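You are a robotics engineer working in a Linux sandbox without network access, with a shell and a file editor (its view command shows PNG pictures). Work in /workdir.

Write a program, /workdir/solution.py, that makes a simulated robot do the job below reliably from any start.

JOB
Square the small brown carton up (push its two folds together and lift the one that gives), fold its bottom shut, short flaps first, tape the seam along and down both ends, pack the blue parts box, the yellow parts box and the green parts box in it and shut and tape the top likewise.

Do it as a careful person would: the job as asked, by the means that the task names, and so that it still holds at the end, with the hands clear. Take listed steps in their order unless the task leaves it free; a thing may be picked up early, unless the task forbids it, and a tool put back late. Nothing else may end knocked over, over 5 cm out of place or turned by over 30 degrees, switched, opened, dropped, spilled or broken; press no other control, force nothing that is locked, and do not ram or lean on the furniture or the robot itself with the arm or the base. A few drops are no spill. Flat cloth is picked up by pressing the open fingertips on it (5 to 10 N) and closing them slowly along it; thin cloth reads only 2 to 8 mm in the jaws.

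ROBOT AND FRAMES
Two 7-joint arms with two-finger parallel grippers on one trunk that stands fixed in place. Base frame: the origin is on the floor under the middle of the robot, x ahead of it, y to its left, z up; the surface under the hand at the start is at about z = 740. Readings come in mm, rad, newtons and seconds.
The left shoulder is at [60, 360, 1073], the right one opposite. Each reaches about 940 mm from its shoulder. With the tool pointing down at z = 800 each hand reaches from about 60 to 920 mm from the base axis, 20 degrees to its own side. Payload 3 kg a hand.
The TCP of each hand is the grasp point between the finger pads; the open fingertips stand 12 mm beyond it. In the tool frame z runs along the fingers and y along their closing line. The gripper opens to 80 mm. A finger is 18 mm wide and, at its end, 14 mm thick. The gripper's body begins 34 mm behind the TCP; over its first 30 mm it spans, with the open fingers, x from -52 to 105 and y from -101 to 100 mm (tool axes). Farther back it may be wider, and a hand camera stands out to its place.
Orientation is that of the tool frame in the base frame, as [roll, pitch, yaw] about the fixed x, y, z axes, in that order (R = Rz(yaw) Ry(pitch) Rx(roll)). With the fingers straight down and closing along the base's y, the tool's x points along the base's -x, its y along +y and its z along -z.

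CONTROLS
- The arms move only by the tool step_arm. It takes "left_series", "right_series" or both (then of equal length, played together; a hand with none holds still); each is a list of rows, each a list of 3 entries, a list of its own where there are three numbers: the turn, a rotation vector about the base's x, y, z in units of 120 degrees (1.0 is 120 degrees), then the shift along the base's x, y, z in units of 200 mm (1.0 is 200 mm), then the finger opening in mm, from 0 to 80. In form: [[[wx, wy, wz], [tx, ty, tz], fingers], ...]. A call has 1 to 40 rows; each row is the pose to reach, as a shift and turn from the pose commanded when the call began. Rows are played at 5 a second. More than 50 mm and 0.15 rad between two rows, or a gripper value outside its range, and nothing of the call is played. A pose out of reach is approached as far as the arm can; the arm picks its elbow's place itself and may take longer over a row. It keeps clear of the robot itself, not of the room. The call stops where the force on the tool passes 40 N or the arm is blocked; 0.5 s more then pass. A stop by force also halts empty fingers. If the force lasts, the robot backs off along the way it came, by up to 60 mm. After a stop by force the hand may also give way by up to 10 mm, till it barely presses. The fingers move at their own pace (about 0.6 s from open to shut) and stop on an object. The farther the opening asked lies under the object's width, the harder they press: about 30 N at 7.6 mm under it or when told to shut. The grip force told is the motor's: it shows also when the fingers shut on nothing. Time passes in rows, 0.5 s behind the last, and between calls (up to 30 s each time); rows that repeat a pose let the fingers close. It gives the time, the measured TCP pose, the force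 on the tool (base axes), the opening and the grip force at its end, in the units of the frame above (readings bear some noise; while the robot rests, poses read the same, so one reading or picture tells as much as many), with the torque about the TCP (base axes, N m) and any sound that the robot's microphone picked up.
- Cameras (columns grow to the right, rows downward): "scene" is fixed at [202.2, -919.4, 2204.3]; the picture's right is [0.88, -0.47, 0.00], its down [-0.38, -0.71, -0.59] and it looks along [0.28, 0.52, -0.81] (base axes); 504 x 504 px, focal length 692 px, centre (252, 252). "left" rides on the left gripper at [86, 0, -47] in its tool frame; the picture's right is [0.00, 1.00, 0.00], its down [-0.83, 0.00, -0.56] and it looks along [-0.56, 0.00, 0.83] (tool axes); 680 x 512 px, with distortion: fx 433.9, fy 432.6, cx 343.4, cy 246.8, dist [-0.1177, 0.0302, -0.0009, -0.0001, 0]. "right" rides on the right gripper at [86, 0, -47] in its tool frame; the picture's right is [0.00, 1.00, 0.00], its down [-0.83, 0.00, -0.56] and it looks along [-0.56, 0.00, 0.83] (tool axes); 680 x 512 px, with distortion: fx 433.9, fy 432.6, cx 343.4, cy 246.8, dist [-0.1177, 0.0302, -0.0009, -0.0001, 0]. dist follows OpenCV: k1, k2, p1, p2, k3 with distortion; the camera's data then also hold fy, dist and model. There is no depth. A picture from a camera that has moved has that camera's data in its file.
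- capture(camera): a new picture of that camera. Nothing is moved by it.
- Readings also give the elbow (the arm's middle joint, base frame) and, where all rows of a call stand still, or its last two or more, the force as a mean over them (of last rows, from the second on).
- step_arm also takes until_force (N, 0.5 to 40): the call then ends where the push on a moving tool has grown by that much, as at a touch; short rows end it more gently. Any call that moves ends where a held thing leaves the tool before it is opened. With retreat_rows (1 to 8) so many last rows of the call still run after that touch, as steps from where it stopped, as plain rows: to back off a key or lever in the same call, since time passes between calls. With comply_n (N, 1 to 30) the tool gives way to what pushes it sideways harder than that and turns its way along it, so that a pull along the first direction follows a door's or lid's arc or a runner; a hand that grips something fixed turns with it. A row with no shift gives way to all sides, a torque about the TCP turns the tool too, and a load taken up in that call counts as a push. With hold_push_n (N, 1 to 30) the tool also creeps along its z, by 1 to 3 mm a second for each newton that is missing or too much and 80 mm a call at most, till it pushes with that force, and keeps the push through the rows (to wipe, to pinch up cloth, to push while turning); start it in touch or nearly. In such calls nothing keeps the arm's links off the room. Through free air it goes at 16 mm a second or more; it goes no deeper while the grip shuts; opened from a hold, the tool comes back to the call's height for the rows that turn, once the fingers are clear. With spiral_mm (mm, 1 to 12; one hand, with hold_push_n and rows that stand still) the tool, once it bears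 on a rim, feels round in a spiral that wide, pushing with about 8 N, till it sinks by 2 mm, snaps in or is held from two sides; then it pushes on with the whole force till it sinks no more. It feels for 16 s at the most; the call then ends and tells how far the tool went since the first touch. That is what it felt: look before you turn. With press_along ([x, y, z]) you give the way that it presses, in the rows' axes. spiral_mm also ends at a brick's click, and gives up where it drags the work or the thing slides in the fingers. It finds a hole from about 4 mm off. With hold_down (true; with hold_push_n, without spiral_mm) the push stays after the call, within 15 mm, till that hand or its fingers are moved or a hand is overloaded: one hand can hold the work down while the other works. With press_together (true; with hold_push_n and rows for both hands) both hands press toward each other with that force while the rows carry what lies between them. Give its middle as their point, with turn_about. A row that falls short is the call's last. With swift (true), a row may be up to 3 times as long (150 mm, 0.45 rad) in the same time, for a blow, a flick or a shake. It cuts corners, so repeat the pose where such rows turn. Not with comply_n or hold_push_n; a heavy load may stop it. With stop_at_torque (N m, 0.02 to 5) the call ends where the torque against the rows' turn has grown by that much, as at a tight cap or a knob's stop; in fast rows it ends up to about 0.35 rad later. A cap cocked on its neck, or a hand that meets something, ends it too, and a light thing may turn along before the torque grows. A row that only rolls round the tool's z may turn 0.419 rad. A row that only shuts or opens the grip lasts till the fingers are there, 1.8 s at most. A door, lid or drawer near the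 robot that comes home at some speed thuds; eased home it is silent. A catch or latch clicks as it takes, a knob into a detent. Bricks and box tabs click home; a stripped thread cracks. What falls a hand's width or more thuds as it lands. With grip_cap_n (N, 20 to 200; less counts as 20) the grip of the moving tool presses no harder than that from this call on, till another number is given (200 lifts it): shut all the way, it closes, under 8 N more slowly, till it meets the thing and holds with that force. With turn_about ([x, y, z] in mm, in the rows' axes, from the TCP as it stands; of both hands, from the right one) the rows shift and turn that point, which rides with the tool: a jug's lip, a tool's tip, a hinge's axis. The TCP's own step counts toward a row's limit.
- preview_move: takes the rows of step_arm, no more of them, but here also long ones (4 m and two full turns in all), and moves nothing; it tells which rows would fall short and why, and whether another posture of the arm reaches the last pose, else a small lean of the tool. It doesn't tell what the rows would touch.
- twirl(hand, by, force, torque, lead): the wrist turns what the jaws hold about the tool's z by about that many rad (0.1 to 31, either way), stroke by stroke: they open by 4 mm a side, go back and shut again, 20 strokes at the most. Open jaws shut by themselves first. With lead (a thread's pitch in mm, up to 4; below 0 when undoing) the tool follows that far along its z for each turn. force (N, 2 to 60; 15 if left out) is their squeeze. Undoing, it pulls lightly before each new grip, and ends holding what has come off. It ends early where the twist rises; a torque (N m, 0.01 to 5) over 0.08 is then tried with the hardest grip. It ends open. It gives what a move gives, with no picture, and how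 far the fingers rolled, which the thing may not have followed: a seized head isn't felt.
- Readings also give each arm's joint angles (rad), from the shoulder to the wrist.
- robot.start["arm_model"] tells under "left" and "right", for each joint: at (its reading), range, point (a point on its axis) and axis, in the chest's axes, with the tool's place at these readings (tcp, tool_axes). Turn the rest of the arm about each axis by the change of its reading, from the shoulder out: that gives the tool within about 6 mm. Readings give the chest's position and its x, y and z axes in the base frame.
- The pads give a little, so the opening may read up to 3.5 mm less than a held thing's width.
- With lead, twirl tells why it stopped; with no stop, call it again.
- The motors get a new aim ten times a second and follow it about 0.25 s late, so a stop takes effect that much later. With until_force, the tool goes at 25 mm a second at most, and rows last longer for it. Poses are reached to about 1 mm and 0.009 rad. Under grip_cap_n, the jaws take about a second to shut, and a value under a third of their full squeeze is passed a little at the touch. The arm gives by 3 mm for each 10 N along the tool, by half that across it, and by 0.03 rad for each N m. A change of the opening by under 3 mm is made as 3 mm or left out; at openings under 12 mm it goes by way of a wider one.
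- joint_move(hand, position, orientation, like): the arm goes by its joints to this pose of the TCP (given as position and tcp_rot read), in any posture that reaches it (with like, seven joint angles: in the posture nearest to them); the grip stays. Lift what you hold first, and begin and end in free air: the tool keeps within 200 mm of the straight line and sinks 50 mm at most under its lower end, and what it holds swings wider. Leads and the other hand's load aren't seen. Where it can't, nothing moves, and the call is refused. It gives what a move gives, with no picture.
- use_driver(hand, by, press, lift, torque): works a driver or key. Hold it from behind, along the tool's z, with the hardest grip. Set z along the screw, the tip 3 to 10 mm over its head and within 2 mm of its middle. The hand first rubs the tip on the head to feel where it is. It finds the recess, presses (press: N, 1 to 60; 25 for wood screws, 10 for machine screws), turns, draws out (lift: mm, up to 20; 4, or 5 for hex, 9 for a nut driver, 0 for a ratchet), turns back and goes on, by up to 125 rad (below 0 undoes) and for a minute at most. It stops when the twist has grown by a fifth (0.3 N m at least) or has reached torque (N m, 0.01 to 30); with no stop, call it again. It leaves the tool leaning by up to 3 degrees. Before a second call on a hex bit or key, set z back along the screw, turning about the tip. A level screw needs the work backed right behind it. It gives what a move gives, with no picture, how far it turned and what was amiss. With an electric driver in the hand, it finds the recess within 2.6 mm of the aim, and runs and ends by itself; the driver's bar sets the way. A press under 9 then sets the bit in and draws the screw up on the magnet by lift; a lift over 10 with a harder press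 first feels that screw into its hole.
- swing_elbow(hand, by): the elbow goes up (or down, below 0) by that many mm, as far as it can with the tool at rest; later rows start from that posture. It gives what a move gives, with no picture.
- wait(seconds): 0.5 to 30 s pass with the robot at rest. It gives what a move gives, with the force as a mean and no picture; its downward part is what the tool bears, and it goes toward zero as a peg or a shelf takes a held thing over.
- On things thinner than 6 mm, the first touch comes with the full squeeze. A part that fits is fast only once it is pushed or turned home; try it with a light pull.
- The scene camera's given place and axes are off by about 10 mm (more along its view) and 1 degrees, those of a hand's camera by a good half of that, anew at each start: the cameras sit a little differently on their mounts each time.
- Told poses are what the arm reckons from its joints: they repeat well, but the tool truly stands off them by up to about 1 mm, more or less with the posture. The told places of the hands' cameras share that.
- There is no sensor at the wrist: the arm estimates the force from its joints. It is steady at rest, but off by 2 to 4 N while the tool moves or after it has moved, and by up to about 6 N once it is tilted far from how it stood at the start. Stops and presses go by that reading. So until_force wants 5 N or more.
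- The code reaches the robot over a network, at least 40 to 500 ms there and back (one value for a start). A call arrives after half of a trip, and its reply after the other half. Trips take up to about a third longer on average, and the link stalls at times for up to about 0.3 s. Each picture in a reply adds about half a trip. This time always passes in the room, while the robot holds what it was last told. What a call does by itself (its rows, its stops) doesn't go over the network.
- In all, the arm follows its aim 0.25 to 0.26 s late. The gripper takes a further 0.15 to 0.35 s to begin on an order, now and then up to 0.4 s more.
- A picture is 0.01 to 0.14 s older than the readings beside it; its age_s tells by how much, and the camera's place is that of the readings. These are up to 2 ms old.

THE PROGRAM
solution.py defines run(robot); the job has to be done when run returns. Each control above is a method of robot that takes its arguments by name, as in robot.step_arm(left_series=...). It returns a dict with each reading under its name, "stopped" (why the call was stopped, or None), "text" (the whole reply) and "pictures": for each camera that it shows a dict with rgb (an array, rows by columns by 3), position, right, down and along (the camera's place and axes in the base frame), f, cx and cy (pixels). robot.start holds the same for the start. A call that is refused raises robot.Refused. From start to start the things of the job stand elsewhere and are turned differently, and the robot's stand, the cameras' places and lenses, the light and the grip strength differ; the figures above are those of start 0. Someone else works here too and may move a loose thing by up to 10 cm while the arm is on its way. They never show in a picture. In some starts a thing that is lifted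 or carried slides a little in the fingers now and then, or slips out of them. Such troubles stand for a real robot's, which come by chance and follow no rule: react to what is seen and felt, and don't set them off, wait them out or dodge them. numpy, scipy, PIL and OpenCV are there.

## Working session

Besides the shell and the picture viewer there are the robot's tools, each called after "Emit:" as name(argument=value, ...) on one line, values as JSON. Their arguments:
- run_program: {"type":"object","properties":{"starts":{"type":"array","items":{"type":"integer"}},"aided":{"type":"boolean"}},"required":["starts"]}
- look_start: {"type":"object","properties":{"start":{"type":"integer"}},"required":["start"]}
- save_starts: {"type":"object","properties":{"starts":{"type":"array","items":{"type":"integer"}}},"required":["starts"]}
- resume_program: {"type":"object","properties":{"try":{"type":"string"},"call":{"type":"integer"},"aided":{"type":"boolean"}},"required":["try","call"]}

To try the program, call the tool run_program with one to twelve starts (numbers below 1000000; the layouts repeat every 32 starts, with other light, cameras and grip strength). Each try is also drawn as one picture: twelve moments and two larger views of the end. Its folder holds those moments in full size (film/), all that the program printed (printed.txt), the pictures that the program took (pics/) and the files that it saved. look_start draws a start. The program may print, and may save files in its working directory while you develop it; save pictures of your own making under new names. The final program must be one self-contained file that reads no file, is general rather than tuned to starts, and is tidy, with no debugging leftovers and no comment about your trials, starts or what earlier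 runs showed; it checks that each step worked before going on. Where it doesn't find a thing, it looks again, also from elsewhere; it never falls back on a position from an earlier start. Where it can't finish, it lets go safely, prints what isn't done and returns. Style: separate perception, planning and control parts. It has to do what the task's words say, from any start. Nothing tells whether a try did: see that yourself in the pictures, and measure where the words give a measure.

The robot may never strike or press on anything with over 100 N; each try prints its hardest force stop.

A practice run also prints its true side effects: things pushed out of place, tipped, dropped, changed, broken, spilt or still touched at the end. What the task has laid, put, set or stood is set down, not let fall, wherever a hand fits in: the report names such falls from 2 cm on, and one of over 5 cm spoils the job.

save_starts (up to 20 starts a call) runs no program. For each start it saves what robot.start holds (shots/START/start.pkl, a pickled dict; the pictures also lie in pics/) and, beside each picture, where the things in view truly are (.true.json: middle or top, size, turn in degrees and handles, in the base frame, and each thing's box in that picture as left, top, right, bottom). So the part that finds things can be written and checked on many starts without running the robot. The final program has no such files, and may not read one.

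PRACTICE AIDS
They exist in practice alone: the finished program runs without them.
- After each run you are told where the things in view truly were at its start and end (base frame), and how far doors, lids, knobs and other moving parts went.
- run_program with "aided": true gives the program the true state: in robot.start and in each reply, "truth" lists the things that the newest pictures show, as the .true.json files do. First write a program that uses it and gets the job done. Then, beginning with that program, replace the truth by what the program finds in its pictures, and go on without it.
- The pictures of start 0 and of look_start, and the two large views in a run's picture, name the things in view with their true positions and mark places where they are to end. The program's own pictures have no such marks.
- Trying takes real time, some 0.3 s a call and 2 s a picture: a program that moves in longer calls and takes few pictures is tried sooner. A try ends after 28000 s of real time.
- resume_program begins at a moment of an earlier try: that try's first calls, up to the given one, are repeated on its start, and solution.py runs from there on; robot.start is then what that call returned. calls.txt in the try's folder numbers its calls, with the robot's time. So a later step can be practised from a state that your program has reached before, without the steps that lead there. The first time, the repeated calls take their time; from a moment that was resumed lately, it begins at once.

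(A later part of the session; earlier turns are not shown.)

View /tmp/m.png

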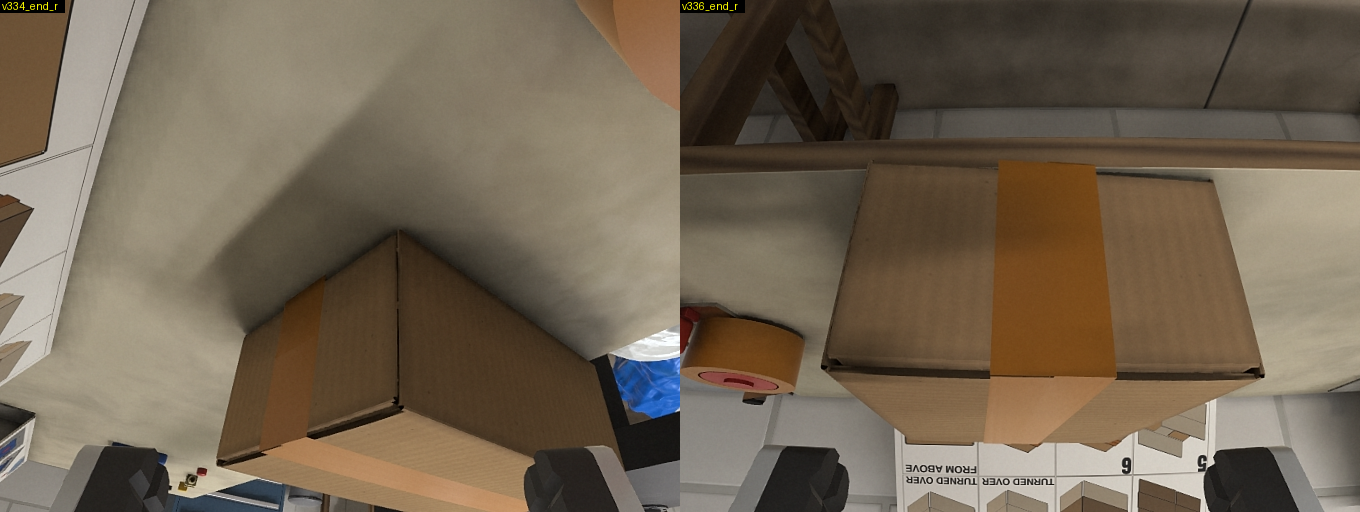

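```bash
cd /workdir; ls; wc -l src/*.py dev/*.py; cat src/1_base.py src/2_ctrl.py
```

```text
__pycache__
dev
pics
runs
shots
solution.py
src
start0
  163 src/1_base.py
  109 src/2_ctrl.py
  284 src/4_plan.py
  360 src/5_job.py
  130 dev/base.py
   54 dev/calib0.py
    3 dev/crop.py
   17 dev/dry.py
   23 dev/e1.py
   19 dev/e2.py
   23 dev/e3.py
   18 dev/e4.py
   24 dev/e5.py
   16 dev/e6.py
   29 dev/e7.py
   45 dev/fake.py
   33 dev/flaps.py
   47 dev/harness.py
   48 dev/kin.py
   26 dev/lay.py
   13 dev/mont.py
   35 dev/plantest.py
   20 dev/trk.py
   59 dev/truth_eyes.py
   70 dev/x1.py
   12 dev/x2.py
    9 dev/x3.py
 1689 total
"""Square up a flat carton, close and tape its bottom, pack three boxes, close and tape its top.

Lengths are in mm, angles in degrees and forces in N, in the robot's base frame unless noted.
The parts of this file: geometry, known shapes, control, perception, planning, the job.
"""
import itertools

import cv2
import numpy as np
from scipy.optimize import least_squares
from scipy.spatial.transform import Rotation

# ======================================================================================
# Geometry
# ======================================================================================

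X, Y, Z = np.eye(3)
HANDS = ('left', 'right')


def vec(*values):
    return np.array(values, float)


def unit(v):
    return v / np.linalg.norm(v, axis=-1, keepdims=True)


def sin(degrees):
    return np.sin(np.radians(degrees))


def cos(degrees):
    return np.cos(np.radians(degrees))


def wrap(degrees, period=360):
    return (degrees + period / 2) % period - period / 2


def heading(v):
    return np.degrees(np.arctan2(v[..., 1], v[..., 0]))


def turn(rotvec):
    """The rotation matrix of a rotation vector given in degrees."""
    return Rotation.from_rotvec(rotvec, degrees=True).as_matrix()


def rotvec_of(matrix):
    return Rotation.from_matrix(matrix).as_rotvec(degrees=True)


TOOL_DOWN = np.diag([-1.0, 1.0, -1.0])


class Pose:
    """A pose of the TCP. From straight down the tool is spun about the vertical, then swung.

    The spin is not wrapped, so that it also says which way round the wrist has to go.
    """

    def __init__(self, p, swing=(0, 0), spin=0):
        self.p, self.swing, self.spin = np.array(p, float), np.array(swing, float), float(spin)
        self.R = turn([*self.swing, 0]) @ turn(self.spin * Z) @ TOOL_DOWN

    @classmethod
    def leaning(cls, p, toward, lean, spin):
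        """The fingers point `lean` degrees off straight down, toward the heading `toward`."""
        return cls(p, lean * vec(sin(toward), -cos(toward)), spin)

    @classmethod
    def from_matrix(cls, p, R, spin_near):
        z = R[:, 2]
        bare = cls.leaning(p, heading(z), np.degrees(np.arccos(np.clip(-z[2], -1, 1))), 0)
        spin = heading((TOOL_DOWN @ bare.R.T @ R @ TOOL_DOWN)[:, 0])
        return cls(p, bare.swing, spin_near + wrap(spin - spin_near))

    def __add__(self, shift):
        return Pose(self.p + shift, self.swing, self.spin)

    def blend(self, other, share):
        return Pose(self.p + share * (other.p - self.p), self.swing + share * (other.swing - self.swing),
                    self.spin + share * (other.spin - self.spin))

    def points(self, local):
        return self.p + np.asarray(local, float) @ self.R.T


class Frame:
    """An upright frame: a place and a turn about the vertical."""

    def __init__(self, p, yaw):
        self.p, self.yaw = np.array(p, float), float(yaw)
        self.R = turn(self.yaw * Z)

    def points(self, local):
        return self.p + np.asarray(local, float) @ self.R.T

    def local(self, points):
        return (np.asarray(points, float) - self.p) @ self.R

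    def moved(self, shift=(0, 0, 0), yaw=0):
        return Frame(self.points(shift), self.yaw + yaw)

    def pose(self, point, toward=0, lean=0, spin=0, by=(0, 0, 0)):
        """The pose that brings the tool's point `by` to this frame's `point`."""
        pose = Pose.leaning(self.points(point), toward + self.yaw, lean, spin + self.yaw)
        return pose + -pose.R @ np.asarray(by, float)


class Box(Frame):
    """A parts box as it lies: its frame is in the middle of its underside."""

    def __init__(self, p, yaw, size):
        super().__init__(p, yaw)
        self.size = size

    def outline(self):
        return self.points(rectangle(self.size[0] / 2, self.size[1] / 2))


def rectangle(x, y):
    """The corners of a level rectangle; x and y are each a half size or a pair of bounds."""
    (x0, x1), (y0, y1) = [v if np.ndim(v) else (-v, v) for v in (x, y)]
    return np.array([(x0, y0, 0), (x1, y0, 0), (x1, y1, 0), (x0, y1, 0)], float)


def along_outline(corners, count):
    shares = np.arange(count)[:, None] / count
    return np.vstack([a + shares * (b - a) for a, b in zip(corners, np.roll(corners, -1, 0))])


# ======================================================================================
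# Known shapes
# ======================================================================================

TABLE = 740.0

# The carton. Squared, its frame has x across the seam, y along it and z up, with the origin
# between the hinges of the two upper short flaps.
HALF_LENGTH, HALF_WIDTH, WALL_HEIGHT = 122.0, 86.5, 94.0
FLAP, LONG_HINGE, CARD = 85.0, 4.0, 3.3
RIM_BOTTOM_UP = TABLE + FLAP + LONG_HINGE + WALL_HEIGHT
RIM_UPRIGHT = TABLE + LONG_HINGE + CARD / 2 + WALL_HEIGHT
# Flat or lying, its frame is on the table under the lower wall, with x along the tube.
LEFT_FOLD, RIGHT_FOLD, SHORT_WALL = 120.0, -291.5, 170.0

BOX = vec(110, 52, 40)
COLOURS = ('blue', 'yellow', 'green')


# Points of the hand and of the held tape gun, in the tool frame.
TIP = vec(0, 0, 12)
TIP_CAMERA_SIDE, TIP_FAR_SIDE = vec(9, 0, 12), vec(-9, 0, 12)
ROLLER = vec(-178, -33, 0)

# The map of what lies on the table.
MAP_ORIGIN, MAP_CELL, MAP_SHAPE = vec(480, -420), 2.0, (280, 450)


def map_cells(points):
    return np.round((points[..., :2] - MAP_ORIGIN) / MAP_CELL).astype(int)


# ======================================================================================
# Control
# ======================================================================================

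class Trouble(Exception):
    """A step did not go as it should."""


class Arms:
    """Moves the two hands along poses and keeps the newest readings."""

    def __init__(self, robot):
        self.robot = robot
        self.reading = robot.start
        self.aim = {hand: self.measured(hand, 0) for hand in HANDS}
        self.opening = {hand: 80.0 for hand in HANDS}
        self.sounds = ''

    def measured(self, hand, spin_near=None):
        R = Rotation.from_euler('xyz', self.reading[hand + '_tcp_rot']).as_matrix()
        spin_near = self.aim[hand].spin if spin_near is None else spin_near
        return Pose.from_matrix(self.reading[hand + '_position'], R, spin_near)

    def force(self, hand):
        return np.array(self.reading[hand + '_contact_force'], float)

    def gap(self, hand):
        return self.reading[hand + '_finger_gap']

    def joints(self, hand):
        return np.array(self.reading[hand + '_joint angles'], float)

    def lag(self, hand):
        """How far what the hand presses on keeps it from its aim."""
        return self.measured(hand).p - self.aim[hand].p

    def move(self, step=45.0, swing=7.5, rest=0, touching=False, **ways):
        """Take each named hand through its way: a list of poses and of finger openings.

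        An opening holds from the pose before it on. `step` and `swing` limit a row, `rest`
        adds rows at the end. Unless `touching`, the hands are taken to end in free air.
        """
        options = {key: ways.pop(key) for key in list(ways) if key not in HANDS}
        rows = {hand: self._rows(hand, way, step, swing) for hand, way in ways.items()}
        count = max(map(len, rows.values())) + rest
        rows = {hand: own + own[-1:] * (count - len(own)) for hand, own in rows.items()}
        for first in range(0, count, 40):
            if self._play({hand: own[first:first + 40] for hand, own in rows.items()}, options):
                return True
        if not touching:
            self.aim.update({hand: self.measured(hand) for hand in rows})
        return False

    def grip(self, hand, opening):
        self.move(**{hand: [opening]}, rest=4, touching=True)
        return self.gap(hand)

    def take_posture(self, hand, joints):
        """Let the arm take the posture nearest to these joint angles, with the hand where it is."""
        if np.abs(self.joints(hand) - joints).max() > 0.15:
            try:
                self.reading = self.robot.joint_move(hand=hand, position=list(self.reading[hand + '_position']),
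                                                     orientation=list(self.reading[hand + '_tcp_rot']), like=list(joints))
            except self.robot.Refused as e:
                print(e)
                return
            self.aim[hand] = self.measured(hand)

    def _rows(self, hand, way, step, swing):
        pose, opening, rows = self.aim[hand], self.opening[hand], []
        for item in way if isinstance(way, list) else [way]:
            if isinstance(item, Pose):
                count = int(np.ceil(max(np.linalg.norm(item.p - pose.p) / step, self._sweep(pose, item) / swing, 1e-6)))
                rows += [(pose.blend(item, (k + 1) / count), opening) for k in range(count)]
                pose = item
            else:
                opening = float(item)
        if not rows or rows[-1][1] != opening:
            rows.append((pose, opening))
        return rows

    @staticmethod
    def _sweep(start, end):
        """The fastest rate of turning on the way from one pose to another, per whole way."""
        turns = [start.blend(end, share).R for share in np.linspace(0, 1, 7)]
        return 6 * max(np.linalg.norm(rotvec_of(b @ a.T)) for a, b in zip(turns, turns[1:]))

    def _play(self, rows, options):
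        """Play one call. True if it ended at a touch that was asked for."""
        series = {hand + '_series': [[(rotvec_of(pose.R @ self.aim[hand].R.T) / 120).tolist(),
                                      ((pose.p - self.aim[hand].p) / 200).tolist(), opening]
                                     for pose, opening in own] for hand, own in rows.items()}
        self.reading = self.robot.step_arm(**series, **options)
        self.sounds += str(self.reading.get('heard') or '')
        short = [key for key in self.reading if 'out of reach' in key]
        halted = self.reading['stopped'] or (short and f'{short[0]}: {self.reading[short[0]]}')
        for hand, own in rows.items():
            pose, self.opening[hand] = own[-1]
            if halted:
                here = self.measured(hand)
                nearest = min([self.aim[hand]] + [row[0] for row in own], key=lambda row: np.linalg.norm(
                    row.p - here.p) + 3 * np.linalg.norm(rotvec_of(row.R @ here.R.T)))
                pose = self.measured(hand, nearest.spin)
            self.aim[hand] = pose
        if halted and (short or 'until_force' not in options):
            raise Trouble(f'a move was halted ({str(halted)[:160]})')
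        return bool(halted)
```

```bash
cd /workdir; cat src/4_plan.py
```

```text
# ======================================================================================
# Planning
# ======================================================================================

STATION_XY, STATION_YAW = (670.0, -210.0), 80.0
PARKED = {'left': Pose((480, 380, 1080), spin=-20), 'right': Pose((450, -560, 1080))}
PARKED_JOINTS = {'left': (0.0, -0.39, -0.04, 2.46, -0.02, 1.08, -0.38), 'right': (-0.47, -0.34, 0.0, 2.41, 0.0, 1.07, -0.47)}


def station(rim):
    return Frame((*STATION_XY, rim), STATION_YAW)


def drawn_near(flat):
    """Where the flat carton has to lie, with its bottom flaps out over the table's edge."""
    return flat.moved((-max(flat.points((-WALL_HEIGHT / 2, LEFT_FOLD, 0))[0] - 590, 0) / cos(flat.yaw), 0, 0))


def squaring_pose(flat, angle):
    """The right hand's pose that keeps the right fold pressed in while the tube is open by `angle`."""
    inward = np.interp(angle, [2, 8, 12, 30, 41, 60, 90], [15, 15, 11, 11, 6, 5, 5])
    down = np.interp(angle, [2, 41, 90], [3.3, 4, 7])
    return flat.pose((10, -131 - SHORT_WALL * cos(angle) + inward, 18.9 + SHORT_WALL * sin(angle) - down), spin=90)


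def stop_pose(flat, angle):
    """The left hand's pose that backs the left fold, giving room to the rising wall."""
    room = max(0, np.interp(angle, [60, 90], [43, 48]) - 49 / np.tan(np.radians(angle)))
    return flat.pose((-10, LEFT_FOLD + 6 + room, np.interp(angle, [50, 60], [13, 15])), -90, 1.5, -90)


def prop_pose(lying, angle, clear=0.0):
    """The left hand's pose that folds the lying tube's left bottom flap in by `angle`."""
    hinge = vec(-WALL_HEIGHT / 2, HALF_LENGTH, 61)
    face = hinge + 60 * vec(-cos(angle), -sin(angle), 0) + clear * vec(-sin(angle), cos(angle), 0)
    return lying.pose(face + 14 * Y, 0, 86, -180, by=TIP)


def pinch_pose(centre, pitch, yaw, back=0.0):
    """The left hand's pose on the back bottom flap of a tube that is pitched from standing to lying."""
    grasp = vec(HALF_WIDTH, 50, WALL_HEIGHT / 2 + LONG_HINGE + FLAP - 23 + back)
    return Pose.leaning(centre + turn(yaw * Z) @ turn(-pitch * Y) @ grasp, yaw, pitch, yaw - 90)


def short_flap_pose(carton, end, angle, above=0.0):
    """The right hand's pose with its shut fingers on the edge of a short flap."""
    if angle <= 90:
        reach = FLAP + above - np.interp(angle, [15, 40, 60], [4, 1, 0])
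        along, up = reach * sin(angle), reach * cos(angle) + CARD / 2 * sin(angle)
    else:
        along, up = (FLAP - 14) * sin(angle) + 14, (FLAP - 14) * cos(angle) + CARD / 2
    return carton.pose((-25, end * (HALF_LENGTH - along), up), 0, 10, -180, by=TIP_FAR_SIDE)


def short_hold_pose(carton, up):
    """The right hand's pose with an open finger on each short flap, leaning clear of the left long flap."""
    return carton.pose((-11, 0, up + CARD / 2), 0, 28, -180, by=TIP_FAR_SIDE)


def long_flap_pose(carton, side, angle, above=0.0):
    """The left hand's pose with its shut fingers on the edge of a long flap, at the near end."""
    reach = FLAP + above - np.interp(angle, [15, 40, 60], [5, 2, 0])
    across = HALF_WIDTH - (reach - 4) * sin(angle)
    up = LONG_HINGE + reach * cos(angle) + CARD / 2 * sin(angle)
    return carton.pose((side * across, 95, up), -90, 70, -270, by=TIP_FAR_SIDE)


def long_hold_pose(carton, up):
    """The left hand's pose with an open finger on each long flap, at the near end."""
    return carton.pose((0, 88, up + LONG_HINGE + CARD / 2), -90, 70, -270, by=TIP_FAR_SIDE)


def side_hold_pose(carton, up):
    """The left hand's pose on the shut left flap, beside the way of the gun."""
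    return carton.pose((62, 30, up + LONG_HINGE + CARD / 2), -180, 55, -180, by=TIP_CAMERA_SIDE)


# The roller's way: its middle along the seam and up, and the slope of the gun's handle. It leads
# up the far wall, along the seam and down the near wall, and swings wide of the two corners.
# On the walls it goes ever deeper, which keeps the push up as the handle turns in the jaws.
TAPE_START = (-158, -62, 86)
UP_FAR_WALL = [(-128, -62, 86), (-121, -34, 86), (-116, -6, 86)]
OVER_FAR_CORNER = [(-134, -1, 87), (-134, 14, 89), (-126, 22, 90), (-114, 22, 90), (-114, 15, 90)]
SEAM_MIDDLE, SEAM_END = (0, 15, 90), (121, 15, 90)
OVER_NEAR_CORNER = [(131, 21, 88), (144, 19, 80), (146, 10, 45), (144, -2, 30)]
DOWN_NEAR_WALL = [(130, -4, 22), (127, -30, 22), (124, -54, 22)]
TEAR_OFF = [(160, -56, 45), (215, -40, 72)]


def gun_way(carton, marks):
    """The right hand's poses that take the gun's roller through these marks."""
    spots = [vec(*marks[0])]
    for a, b in zip(np.array(marks, float), np.array(marks[1:], float)):
        count = int(np.ceil(max(np.linalg.norm(b[:2] - a[:2]) / (4 if max(a[1], b[1]) < 10 else 7), abs(b[2] - a[2]) / 4)))
        spots += list(np.linspace(a, b, count + 1)[1:])
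    return [carton.pose((0, along, up), 0, 90, -90 - slope, by=ROLLER) for along, up, slope in spots]


CLAMP_DEPTH, CLAMP_LEAN, CLAMP_SQUEEZE = 75.0, 78.0, 9.0


def clamp_poses(centre, yaw, rolled, clear, lean):
    """Both hands' poses on the long walls of a carton that has been rolled over by `rolled`.

    Leaning hands bear on the upper edges of their fingertips.
    """
    frame, wall = Frame(centre, yaw), HALF_WIDTH + CARD / 2 + clear
    by, up = (TIP, 0) if lean == 90 else (TIP_CAMERA_SIDE if rolled > 90 else TIP_FAR_SIDE, 9)
    return {'left': frame.pose((wall, 0, up), -180, lean, -180 + rolled, by=by),
            'right': frame.pose((-wall, 0, up), 0, lean, -rolled, by=by)}


def together(steps):
    return {hand: [step[hand] for step in steps] for hand in HANDS}


GRASP_DEPTH, GRASP_OFFSET = 7.0, 7.0
HAND_MIDDLE = 26.5


def grasp_pose(box, spin, above=0.0):
    return Pose(box.p + (box.size[2] - GRASP_DEPTH + above) * Z - GRASP_OFFSET * vec(-cos(spin), -sin(spin), 0), spin=spin)


# How far along the seam, and with what roll, the hand gets to either end of the carton that it
# nearly fills. Rolled toward the far end, the forearm would soon meet the near flap.
PACKING = {1: (26.0, 14.0), -1: (-18.0, -3.0), 0: (0.0, 2.0)}


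def packing_pose(carton, height, along, roll):
    """The right hand's pose in the open carton; `height` is over the table."""
    return carton.pose((HAND_MIDDLE, along, TABLE + height - carton.p[2]), 90, roll, 0)


def drag_pose(hand, box, point, above):
    """A pose with the shut fingers on top of a box that is taken to `point`, leaning as far as it takes to reach the box."""
    out = (box.p - SHOULDERS[hand])[:2]
    lean, nearer = np.interp(np.hypot(*out), [740, 880], [8, 42]), np.clip(np.hypot(*out) - 876, 0, 19)
    frame = Frame(point + (box.size[2] + above) * Z, heading(out))
    return frame.pose((-nearer, 0, 0), 0, lean, -180 if hand == 'left' else 180, by=TIP_FAR_SIDE)


SHOULDERS = {'left': vec(60, 360, 0), 'right': vec(60, -360, 0)}
MIDDLE_SPIN = {'left': -59.0, 'right': 59.0}
UPRIGHT_REACH, LEANING_REACH = 778.0, 912.0
HAND_OUTLINE = np.array([(x, side * y, 0) for x, y in ((-105, 30), (-70, 30), (-29, 102), (29, 102), (52, 45), (0, 60))
                         for side in (1, -1)], float) + GRASP_OFFSET * X
FINGER_MARKS = np.array([(x, side * y, 0) for x in (-16, 0, 16) for y in (35, 46) for side in (1, -1)], float)


class Room:
    """How far places on the table are from a set of outlines."""

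    def __init__(self, outlines, taken=None):
        free = np.ones(MAP_SHAPE, np.uint8) if taken is None else (~taken).astype(np.uint8)
        for outline in outlines:
            cv2.fillConvexPoly(free, map_cells(outline)[:, ::-1].astype(np.int32), 0)
        self.distance = MAP_CELL * np.minimum(cv2.distanceTransform(free, cv2.DIST_L2, 3), 100)

    def around(self, places, yaws, shape):
        """The room left round the points of a shape that is put at each place with each yaw."""
        c, s = cos(yaws)[..., None], sin(yaws)[..., None]
        turned = np.stack([c * shape[:, 0] - s * shape[:, 1], s * shape[:, 0] + c * shape[:, 1]], -1)
        cells = np.clip(map_cells(places[..., None, :2] + turned), 0, np.subtract(MAP_SHAPE, 1))
        return self.distance[cells[..., 0], cells[..., 1]].min(-1)


class BoxPlanner:
    """Finds the fewest drags and lifts that get the parts boxes to where the hands can take them.

    `lying` and `standing` are the outlines of what is low and what is tall on the table now,
    `needed` those of the room that later steps need, and `later` that of the carton to be packed.
    """

    def __init__(self, clutter, lying, standing, needed, later):
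        behind, brink = rectangle((905, 1200), 900), rectangle((0, 552), 900)
        self.clutter, self.fixed = clutter, [*lying, *standing, brink]
        self.tall, self.tall_later = Room([*standing, behind]), Room([later, behind])
        self.needed, self.known = Room(needed), {}
        self.places = np.array([(x, y, TABLE) for x in range(584, 880, 12) for y in range(-150, 340, 12)], float)

    def spins(self, hand, places, yaws, tall):
        """The spin with which the hand can take a box from above; not a number where it cannot."""
        out = places - SHOULDERS[hand]
        middle = heading(out) + MIDDLE_SPIN[hand]
        first = middle + wrap(yaws - middle, 180)
        spins = np.full(np.shape(first), np.nan)
        for spin in (first - np.copysign(180, first - middle), first):
            fits = (abs(spin - middle) < 148) & (tall.around(places, spin, HAND_OUTLINE) > 10)
            spins = np.where(fits & (np.hypot(out[..., 0], out[..., 1]) < UPRIGHT_REACH), spin, spins)
        return spins

    def steps_left(self, places, yaws, size):
        """How many more moves a box at each place needs before the right hand can pack it."""
        can = lambda hand, tall: ~np.isnan(self.spins(hand, places, yaws, tall))
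        aside = self.needed.around(places, yaws, along_outline(rectangle(*size[:2] / 2), 5)) > 4
        return np.select([aside & can('right', self.tall_later), aside & can('left', self.tall_later),
                          can('left', self.tall) | can('right', self.tall)], [0, 1, 2], 3)

    def room(self, boxes, colour):
        return Room(self.fixed + [box.outline() for other, box in boxes.items() if other != colour], self.clutter)

    def fingers_fit(self, boxes, colour):
        box = boxes[colour]
        others = Room([other.outline() for name, other in boxes.items() if name != colour], self.clutter)
        return others.around(box.p, np.array(box.yaw), FINGER_MARKS) > 4

    def need(self, boxes, colour):
        box = boxes[colour]
        steps = int(self.steps_left(box.p, np.array(box.yaw), box.size))
        return steps if self.fingers_fit(boxes, colour) else max(steps, 2)

    def prospects(self, yaw, size):
        """For a box with this yaw at each of the places: the steps left, and the hands that can put it there."""
        key = round(yaw), size[1]
            yaws = np.full(len(self.places), yaw)
            shifted = [self.places + 8 * way for way in (X, -X, Y, -Y)]
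            self.known[key] = (np.max([self.steps_left(places, yaws, size) for places in shifted], 0),
                               {hand: ~np.isnan(self.spins(hand, self.places, yaws, self.tall)) for hand in HANDS})

    def some_move(self, boxes, colour, liking):
        """The best move of one box, as (cost, kind, hand, the box afterwards), given a liking for one direction."""
        box, room, places = boxes[colour], self.room(boxes, colour), self.places
        outline = along_outline(rectangle(*box.size[:2] / 2), 6)
        reach = lambda hand, p: np.linalg.norm((p - SHOULDERS[hand])[..., :2], axis=-1)
        takers = [hand for hand in HANDS if not np.isnan(self.spins(hand, box.p, np.array(box.yaw), self.tall))]
        if takers and self.fingers_fit(boxes, colour):
            options = [('lift', hand, yaw, self.prospects(yaw, box.size)[1][hand])
                       for hand in takers for yaw in np.arange(0.0, 180, 30)]
        else:
            way = box.p + np.linspace(0.1, 1, 8)[:, None, None] * (places - box.p)
            squeeze = min(9, room.around(box.p, np.array(box.yaw), outline) - 3)
            free = room.around(way, np.array(box.yaw), outline).min(0) > max(squeeze, 1)
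            options = [('drag', hand, box.yaw, free & (reach(hand, places) < max(reach(hand, box.p), UPRIGHT_REACH)))
                       for hand in HANDS if reach(hand, box.p) < LEANING_REACH]
        found = []
        for kind, hand, yaw, fits in options:
            gaps = room.around(places, np.array(yaw), outline)
            cost = np.where(fits & (gaps > 11), np.interp(gaps, [11, 25, 45], [1.9, 1.25, 1]), np.inf)
            cramped = room.around(places, np.array(yaw), FINGER_MARKS) < 8
            rank = cost + self.prospects(yaw, box.size)[0] + cramped + (places - box.p) @ liking
            best = rank.argmin()
            found.append((rank[best], (cost[best], kind, hand, Box(places[best], yaw, box.size))))
        rank, move = min(found, key=lambda entry: entry[0], default=(np.inf, None))
        return move if np.isfinite(rank) else None

    def plan(self, boxes, allowed):
        """Moves, as (colour, kind, hand, box), after which no box needs more steps than it is allowed."""
        dice, best, least = np.random.default_rng(0), None, 14.0
        for attempt in range(400):
            state, moves, spent = dict(boxes), [], 0.0
            for _ in range(12):
                needs = {colour: self.need(state, colour) for colour in state}
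                over = [colour for colour, most in allowed.items() if needs[colour] > most]
                if not over and spent + 0.4 * sum(needs.values()) < least:
                    best, least = moves, spent + 0.4 * sum(needs.values())
                if not over or spent + len(over) > least:
                    break
                colour = dice.choice(over if dice.random() < 0.65 else list(state))
                move = self.some_move(state, colour, np.append(dice.normal(0, 1 / 300, 2), 0))
                if move:
                    state[colour], spent = move[3], spent + move[0]
                    moves.append((colour, *move[1:]))
            if best is not None and attempt >= 20 * len(best):
                return best
        raise Trouble('there is no way to get the parts boxes within reach')


def clearing_planner(clutter, flat):
    """The planner for the time when the carton still lies flat."""
    near, carton = drawn_near(flat), station(TABLE)
    outline = rectangle(138, (RIGHT_FOLD, LEFT_FOLD))
    needed = [near.points(rectangle((-250, 25), (0, 190))), near.points(rectangle((0, 150), (0, 150))),
              carton.points(rectangle(HALF_WIDTH + 25, HALF_LENGTH + 35))]
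    return BoxPlanner(clutter, [flat.points(outline)], [], needed, carton.points(rectangle(HALF_WIDTH + 8, HALF_LENGTH + 8)))


def packing_planner(clutter, carton):
    outline = carton.points(rectangle(HALF_WIDTH + 4, HALF_LENGTH + 4))
    return BoxPlanner(clutter, [], [outline], [], outline)
```

```bash
cd /workdir; cat src/5_job.py
```

```text
# ======================================================================================
# The job
# ======================================================================================

class Job:
    def __init__(self, robot):
        self.arms = Arms(robot)
        self.eyes = Eyes(robot)
        self.carton = None
        self.gun = None

    def look(self, *hands, tag=''):
        return [self.eyes.picture(hand, tag) for hand in hands]

    def survey(self):
        stops = [(Pose((500, 110, 1080), spin=0), Pose((500, -260, 1080))),
                 (Pose((560, 40, 1030), spin=25), Pose((520, -520, 1080), spin=10)),
                 (Pose((520, 280, 1070), spin=-30), Pose((600, -340, 1040), spin=-50)),
                 (Pose((640, 240, 1060), spin=-85), Pose((650, -520, 1060), spin=75)),
                 (Pose.leaning((690, 170, 1040), -30, 15, -140), Pose.leaning((720, -420, 1040), 20, 15, 135)),
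                 (Pose.leaning((690, 90, 1050), 0, 34, -180), Pose.leaning((690, -300, 1050), 0, 34, 180))]
        views = []
        for left, right in stops:
            self.arms.move(left=left, right=right)
            views += self.look('left', 'right', tag='survey')
        self.carton = self.eyes.flat(views, None)
        self.gun = self.eyes.gun(views, None)
        self.boxes = self.eyes.boxes(views, {})
        self.clutter = self.eyes.clutter(views)

    def draw_near(self):
        arms, flat = self.arms, self.carton
        pull = -flat.local(drawn_near(flat).p)[0]
        spot = lambda back, up: flat.pose((-back, -85, 13.3 + up), by=TIP)
        self.park(*HANDS)
        self.hover('right', spot(0, 150))
        self.carton = flat = self.eyes.flat(self.look('right', tag='flat'), flat)
        if pull > 15:
            arms.move(right=spot(0, 15))
            arms.move(right=spot(0, -6), step=6, rest=1, touching=True)
            arms.move(right=[spot(pull + 2, -6)], step=10, rest=1, touching=True)
            arms.move(right=spot(pull, 150))
            self.carton = self.eyes.flat(self.look('right', tag='flat'), flat.moved((-pull, 0, 0)))

    def square(self):
        arms, flat = self.arms, self.carton
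        left, right = stop_pose(flat, 2) + 11 * flat.R[:, 1], squaring_pose(flat, 2) + -26 * flat.R[:, 1]
        arms.move(left=[12, left + 90 * Z], right=[30, right + 90 * Z])
        self.carton = flat = self.eyes.flat(self.look('left', 'right', tag='flat'), flat)
        left, right = stop_pose(flat, 2) + 11 * flat.R[:, 1], squaring_pose(flat, 2) + -26 * flat.R[:, 1]
        arms.move(left=[left + 30 * Z, left], right=[right + 30 * Z, right], step=20)
        arms.move(left=stop_pose(flat, 2), right=squaring_pose(flat, 2), step=4, rest=2, touching=True)
        self.note('pressed')
        for angles in ([3, 4, 5, 6.5, 8, 10, 12, 15], np.arange(18, 91, 3), [93, 95, 92, 89.5]):
            arms.move(left=[stop_pose(flat, a) for a in angles], right=[squaring_pose(flat, a) for a in angles], touching=True)
            self.note(f'square {angles[-1]}')

    def prop(self):
        arms, lying = self.arms, self.carton
        arms.move(left=[lying.pose((-20, 200, 130), spin=-90), 0, lying.pose((-130, 200, 200), 20, 50, -130), lying.pose((-230, 90, 190), 0, 86, -180)])
        self.carton = lying = self.eyes.lying(self.look('left', tag='held'), lying)
        arms.move(left=[prop_pose(lying, 0, 15) + vec(-50, 0, 60), prop_pose(lying, 0, 15)])
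        arms.move(left=[prop_pose(lying, a, -3) for a in range(0, 91, 6)], step=6, rest=2, touching=True)
        self.note('propped')
        arms.move(left=[prop_pose(lying, 60, 10), prop_pose(lying, 30, 25), lying.pose((-200, 80, 70), 0, 86, -180),
                        lying.pose((-230, 50, 190), 0, 88, -180)], step=20)
        corner = arms.aim['right']
        arms.move(right=[corner + 9 * Z, corner + vec(0, -15, 45)], step=5)
        arms.move(right=[80, Pose(lying.points((-60, -220, 330)), spin=lying.yaw + 55)])
        self.carton = self.eyes.lying(self.look('left', 'right', tag='lying'), lying)

    def stand_up(self):
        arms, lying = self.arms, self.carton
        centre, yaw = lying.points((0, 0, HALF_WIDTH + CARD / 2)), lying.yaw
        arms.move(left=[40, pinch_pose(centre, 90, yaw, 75)], right=PARKED['right'])
        self.look('left', tag='lying')
        arms.move(left=pinch_pose(centre, 90, yaw), step=15)
        arms.grip('left', 0)
        self.note('pinched')
        self.look('left', tag='pinched')
        aloft, goal = vec(560, -190, 935), station(RIM_BOTTOM_UP).p - WALL_HEIGHT / 2 * Z
        way = [pinch_pose(centre + 70 * Z, 90, yaw), pinch_pose(aloft, 90, yaw)]
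        way += [pinch_pose(aloft, 90 * (1 - t), yaw + (STATION_YAW - yaw) * t) for t in np.linspace(0, 1, 22)]
        arms.move(left=way + [pinch_pose(goal + 50 * Z, 0, STATION_YAW)], step=20)
        self.note('aloft')
        self.look('left', tag='aloft')
        arms.move(left=pinch_pose(goal + 28 * Z, 0, STATION_YAW), step=8)
        arms.move(left=pinch_pose(goal - 4 * Z, 0, STATION_YAW), step=3, touching=True, until_force=5)
        self.note(f"{arms.aim['left'].p}")
        self.note('set')
        arms.grip('left', 30)
        arms.move(left=[pinch_pose(goal, 0, STATION_YAW, 45), Pose((500, 50, 1120), spin=-20)])
        self.carton = station(RIM_BOTTOM_UP)

    def view_carton(self, tag):
        carton = self.carton
        self.arms.move(right=[self.arms.aim['right'] + max(carton.p[2] + 150 - self.arms.aim['right'].p[2], 0) * Z, carton.pose((-40, 0, 210), 0, 45, -180), carton.pose((-60, 0, 270), 0, 55, -180)])
        self.carton = self.eyes.standing(self.look('right', tag=tag), carton)
        return self.carton

    def fold_short(self):
        arms = self.arms
        self.park(*HANDS)
        for end in (-1, 1):
            carton = self.view_carton('open')
            arms.move(right=[0, short_flap_pose(carton, end, 0, 70), short_flap_pose(carton, end, 0, 15)])
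            arms.move(right=short_flap_pose(carton, end, 0), step=5, rest=1, touching=True)
            self.note('on edge')
            arms.move(right=[short_flap_pose(carton, end, a) for a in range(4, 121, 4)], rest=2, touching=True)
            self.note('bent')
            arms.move(right=arms.aim['right'] + 140 * Z, step=15)

    def fold_long(self):
        arms = self.arms
        carton = self.view_carton('shorts')
        arms.move(right=[80, short_hold_pose(carton, 110)],
                  left=[0, Pose((490, 120, 1100), spin=-20), Pose.leaning((470, 0, 1100), 20, 45, -120), long_flap_pose(carton, 1, 0, 40) + 70 * carton.R[:, 1]])
        arms.move(right=short_hold_pose(carton, -2), step=10, rest=1, touching=True)
        self.note('shorts held')
        arms.move(left=[long_flap_pose(carton, 1, 0, 40), long_flap_pose(carton, 1, 0, 15)])
        arms.move(left=long_flap_pose(carton, 1, 0), step=5, rest=1, touching=True)
        arms.move(left=[long_flap_pose(carton, 1, a) for a in range(3, 61, 3)], rest=1, touching=True)
        self.note('long 60')
        away = -carton.R[:, 0]
        arms.move(right=[short_hold_pose(carton, 20) + 8 * away, short_hold_pose(carton, 130) + 20 * away], step=12)
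        arms.move(left=[long_flap_pose(carton, 1, a) for a in range(63, 91, 3)], rest=2, touching=True)
        self.note('long 90')
        pressed = arms.aim['left']
        arms.move(left=[pressed + (50 * Z - 15 * away), pressed + (110 * Z - 15 * away)], step=15)
        carton = self.view_carton('long1')
        arms.move(left=[long_flap_pose(carton, -1, 0, 30), long_flap_pose(carton, -1, 0, 15)])
        arms.move(left=long_flap_pose(carton, -1, 0), step=5, rest=1, touching=True)
        arms.move(left=[long_flap_pose(carton, -1, a) for a in range(3, 91, 3)], rest=2, touching=True)
        self.note('long 90')
        pressed = arms.aim['left']
        arms.move(left=[pressed + (40 * Z + 15 * away), pressed + (80 * Z + 15 * away), 80, long_hold_pose(carton, 90)], step=15)
        self.carton = carton = self.eyes.standing(self.look('left', 'right', tag='long2'), carton)
        arms.move(left=long_hold_pose(carton, 75))
        arms.move(left=long_hold_pose(carton, -13), step=6, rest=2, touching=True)
        self.note('longs held')
        self.carton = self.eyes.standing(self.look('right', tag='shut'), carton)

    def take_gun(self):
        arms, gun = self.arms, self.gun
        arms.move(right=[Pose((600, -430, 1080), spin=-20), 60, gun.pose((0, 0, 170))])
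        self.gun = gun = self.eyes.gun(self.look('right', tag='gun'), gun)
        arms.move(right=[gun.pose((0, 0, 60)), gun.pose((0, 0, 0))], step=25)
        arms.grip('right', 0)
        self.look('right', tag='gripped')
        arms.move(right=[gun.pose((0, 0, 80)), Pose((580, -500, 1000))], step=25)
        self.note('gun')

    def roll(self, *marks):
        arms = self.arms
        arms.sounds = ''
        arms.move(right=gun_way(self.carton, [self.mark, *marks]), rest=1, touching=True)
        self.mark = marks[-1]
        self.note(f'roll {self.mark} {arms.sounds}', self.carton)

    def tape(self):
        arms, carton = self.arms, self.carton
        self.mark = TAPE_START
        start = gun_way(carton, [TAPE_START])[0]
        arms.move(right=[Pose.leaning((680, -420, 1120), 80, 60, -55), start + 130 * Z, start], step=25, swing=5, rest=1)
        self.note('start', carton)
        self.look('left', 'right', tag='tape')
        self.roll(UP_FAR_WALL[0])
        self.roll(*UP_FAR_WALL[1:])
        self.roll(*OVER_FAR_CORNER)
        self.roll(SEAM_MIDDLE)
        self.look('left', tag='tape')
        arms.move(left=long_hold_pose(carton, 30) + 30 * carton.R[:, 1], step=10)
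        arms.move(left=[Pose.leaning(carton.points((170, 130, 110)), 0, 25, -150), side_hold_pose(carton, 70), side_hold_pose(carton, 15)])
        self.look('left', tag='tape')
        arms.move(left=side_hold_pose(carton, -12), step=5, rest=1, touching=True)
        self.roll(SEAM_END)
        self.roll(*OVER_NEAR_CORNER, DOWN_NEAR_WALL[0])
        self.roll(*DOWN_NEAR_WALL[1:])
        self.roll(*TEAR_OFF)
        arms.sounds = ''
        arms.move(right=[arms.aim['right'] + vec(0, -60, 130), Pose.leaning((520, -440, 1130), 80, 50, -70), Pose((580, -500, 1000))], step=30, swing=6)
        self.note('off ' + arms.sounds)
        arms.move(left=[side_hold_pose(carton, 20), side_hold_pose(carton, 120) + 60 * carton.R[:, 0]], step=15)

    def put_gun(self):
        arms, gun = self.arms, self.gun
        arms.move(right=[gun.pose((0, 0, 80)), gun.pose((0, 0, 15))], step=30, swing=6)
        arms.move(right=gun.pose((0, 0, -1)), step=4, rest=1, touching=True)
        self.note('gun down')
        arms.grip('right', 60)
        arms.move(right=gun.pose((0, 0, 170)))
        self.gun = self.eyes.gun(self.look('right', tag='gun'), gun)

    def turn_over(self):
        arms, carton = self.arms, self.carton
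        centre = carton.p - CLAMP_DEPTH * Z
        wide = clamp_poses(centre + 130 * Z, carton.yaw, 0, 70, CLAMP_LEAN)
        arms.move(left=[80, wide['left']], right=[0, Pose((620, -450, 1080)), wide['right']])
        self.carton = carton = self.eyes.standing(self.look('left', 'right', tag='taped'), carton)
        centre, yaw, goal = carton.p - CLAMP_DEPTH * Z, carton.yaw, station(RIM_UPRIGHT)
        arms.move(**together([clamp_poses(centre + up * Z, yaw, 0, clear, CLAMP_LEAN) for up, clear in ((60, 25), (0, 12))]), step=20)
        arms.move(**clamp_poses(centre, yaw, 0, -CLAMP_SQUEEZE, CLAMP_LEAN), step=4, rest=2, touching=True)
        self.note('clamped', carton)
        aloft, down = vec(*goal.p[:2], 940), goal.p + (CLAMP_DEPTH - WALL_HEIGHT) * Z
        steps = [clamp_poses(centre + t * (aloft - centre), yaw + t * (goal.yaw - yaw), 0, -CLAMP_SQUEEZE, np.interp(t, [0.2, 1], [CLAMP_LEAN, 90]))
                 for t in np.linspace(0, 1, 11)[1:]]
        arms.move(**together(steps), rest=1, touching=True)
        self.note('aloft', carton)
        for angles in (range(5, 91, 5), range(95, 181, 5)):
            arms.move(**together([clamp_poses(aloft, goal.yaw, rolled, -CLAMP_SQUEEZE, 90) for rolled in angles]), rest=1, touching=True)
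            self.note('rolled', carton)
            self.look('scene', tag='flip')
        steps = [clamp_poses(aloft + t * (down + 15 * Z - aloft), goal.yaw, 180, -CLAMP_SQUEEZE, np.interp(t, [0, 0.7], [90, CLAMP_LEAN]))
                 for t in np.linspace(0, 1, 13)[1:]]
        arms.move(**together(steps), rest=1, touching=True)
        self.note('low', carton)
        self.look('scene', tag='flip')
        arms.move(**clamp_poses(down - 1 * Z, goal.yaw, 180, -CLAMP_SQUEEZE, CLAMP_LEAN), step=3, rest=1, touching=True)
        self.note('down', carton)
        arms.move(**clamp_poses(down, goal.yaw, 180, 15, CLAMP_LEAN), step=4)
        arms.move(**together([clamp_poses(down + up * Z, goal.yaw, 180, clear, CLAMP_LEAN) for up, clear in ((50, 45), (210, 70))]))
        self.carton = self.eyes.standing(self.look('left', 'right', tag='upright'), goal)
        arms.move(left=PARKED['left'], right=Pose((600, -380, 1100), spin=-60))

    def see_boxes(self, *hands):
        self.boxes = self.eyes.boxes(self.look(*hands, tag='boxes'), self.boxes)

    def hover(self, hand, pose):
        """Bring a hand over its work by a high way, with the other one parked."""
        arms, other = self.arms, HANDS[1 - HANDS.index(hand)]
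        self.park(other)
        arms.move(**{hand: self.high_way(hand, pose)})

    def park(self, *hands):
        arms = self.arms
        away = [hand for hand in hands if np.linalg.norm(arms.aim[hand].p - PARKED[hand].p) > 10]
        if away:
            arms.move(**{hand: self.high_way(hand, PARKED[hand]) for hand in away})
        for hand in away:
            before = arms.joints(hand)
            arms.take_posture(hand, PARKED_JOINTS[hand])
            self.note(f'parked {hand} {before} {arms.joints(hand)} {arms.aim[hand].p}')

    def high_way(self, hand, pose):
        here = self.arms.aim[hand]
        return [here + max(self.headroom - here.p[2], 0) * Z, pose + max(self.headroom - pose.p[2], 0) * Z, pose]

    def pick(self, hand, colour, planner):
        arms, box = self.arms, self.boxes[colour]
        spin = float(planner.spins(hand, box.p, np.array(box.yaw), planner.tall))
        self.hover(hand, grasp_pose(box, spin, 130))
        self.see_boxes(hand)
        box = self.boxes[colour]
        spin += wrap(box.yaw - spin, 180)
        arms.move(**{hand: [box.size[1] + 14, grasp_pose(box, spin, 40)]})
        self.see_boxes(hand)
        if np.linalg.norm(self.boxes[colour].p - box.p) > 4:
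            raise Trouble('moved')
        arms.move(**{hand: grasp_pose(box, spin)}, step=12, rest=1)
        if abs(arms.grip(hand, 0) - box.size[1]) > 5:
            arms.grip(hand, box.size[1] + 14)
            raise Trouble('missed')
        self.note('picked')

    def lift_box(self, colour, hand, goal, planner):
        arms = self.arms
        self.pick(hand, colour, planner)
        spin = float(planner.spins(hand, goal.p, np.array(goal.yaw), planner.tall))
        start, end = arms.aim[hand], grasp_pose(goal, spin)
        between = [start.blend(end, share) for share in np.linspace(0, 1, 20)]
        cramped = min(planner.tall.around(pose.p, np.array(pose.spin), HAND_OUTLINE) for pose in between) < 3
        up = (self.headroom - start.p[2] if cramped else 60) * Z
        arms.move(**{hand: [start + up, end + up, end + 12 * Z]}, step=30)
        self.look(hand, tag='held')
        arms.move(**{hand: end + -0.5 * Z}, step=4, rest=1, touching=True)
        self.note('set')
        arms.grip(hand, goal.size[1] + 14)
        arms.move(**{hand: end + 130 * Z})
        self.boxes[colour] = goal
        self.see_boxes(hand)

    def drag_box(self, colour, hand, goal):
        arms, box = self.arms, self.boxes[colour]
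        arms.opening[hand] = 0.0
        self.hover(hand, drag_pose(hand, box, box.p, 110) + -40 * unit(vec(*(box.p - SHOULDERS[hand])[:2], 0)))
        self.see_boxes(hand)
        box = self.boxes[colour]
        arms.move(**{hand: drag_pose(hand, box, box.p, 12)}, step=30)
        self.see_boxes(hand)
        if np.linalg.norm(self.boxes[colour].p - box.p) > 8:
            raise Trouble('moved')
        arms.move(**{hand: drag_pose(hand, box, box.p, -3)}, step=4, rest=1, touching=True)
        self.note('on box')
        arms.move(**{hand: drag_pose(hand, box, goal.p + 3 * unit(goal.p - box.p), -3)}, step=9, rest=1, touching=True)
        self.note('dragged')
        arms.move(**{hand: drag_pose(hand, box, goal.p, 110)}, step=30)
        self.boxes[colour] = goal
        self.see_boxes(hand)
        self.note(f'goal {goal.p} {goal.yaw:.0f}')

    def arrange(self, planner, allowed):
        for _ in range(4):
            moves = planner.plan(self.boxes, allowed)
            if not moves:
                return
            self.note(str([(m[0], m[1], m[2], m[3].p[:2].round().tolist()) for m in moves]))
            try:
                for colour, kind, hand, goal in moves:
                    if kind == 'drag':
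                        self.drag_box(colour, hand, goal)
                    else:
                        self.lift_box(colour, hand, goal, planner)
            except Trouble as trouble:
                self.note(str(trouble))
                self.arms.move(**{hand: self.arms.aim[hand] + 150 * Z})
                self.see_boxes(hand)
        raise Trouble('the parts boxes do not stay where they are put')

    def clear_table(self):
        self.headroom = 900
        self.park(*HANDS)
        self.arrange(clearing_planner(self.clutter, self.carton), dict.fromkeys(COLOURS, 1))
        self.headroom = 1000

    def pack(self, colour, end):
        arms = self.arms
        planner = packing_planner(self.clutter, self.carton)
        self.arrange(planner, {colour: 0})
        self.pick('right', colour, planner)
        size, carton = self.boxes.pop(colour).size, self.carton
        along, roll = PACKING[end]
        rest = CARD + (size[2] - GRASP_DEPTH) * cos(roll) + size[1] / 2 * sin(abs(roll)) + 2.7 * (end < 0)
        arms.move(right=self.high_way('right', packing_pose(carton, 285, roll, roll)), step=30)
        arms.move(left=[Pose((560, 230, 1100), spin=-20), carton.pose((260, 20, 210), -180, 70, 0)])
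        self.carton = carton = self.eyes.standing(self.look('left', 'right', tag='pack'), carton)
        arms.move(right=packing_pose(carton, 245, roll, roll))
        touched = arms.move(right=[packing_pose(carton, 110, roll, roll), packing_pose(carton, rest + 14, along, roll)], step=5, rest=1, touching=True, until_force=10)
        self.note(f'inside {touched}', carton)
        touched = arms.move(right=packing_pose(carton, rest - 1, along, roll), step=3, rest=1, touching=True, until_force=8)
        self.note(f'laid {touched}', carton)
        arms.grip('right', size[1] + 16)
        self.look('right', tag='inside')
        arms.move(right=packing_pose(carton, rest + 36, along - 4 * end, roll), step=10, touching=True)
        if end:
            beside, low = PACKING[-end], 42
            arms.move(right=[0, packing_pose(carton, 78, *beside)], step=8, swing=4, rest=2, touching=True)
            arms.move(right=packing_pose(carton, 52, *beside), step=6, touching=True)
            self.note('beside', carton)
            way = [packing_pose(carton, 48, 4 * -end, 3), packing_pose(carton, low, 9 * end, 2)]
            way += [item for opening in range(10, 81, 10) for item in (opening, way[-1])]
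            arms.move(right=way, step=5, swing=3, rest=2, touching=True)
            self.note('pushed', carton)
            self.look('right', tag='inside')
        arms.move(right=[packing_pose(carton, 85, 0, 0), packing_pose(carton, 270, 0, 0)], step=20)
        self.carton = self.eyes.standing(self.look('left', 'right', tag='packed'), carton)

    def note(self, *a):
        pass
```

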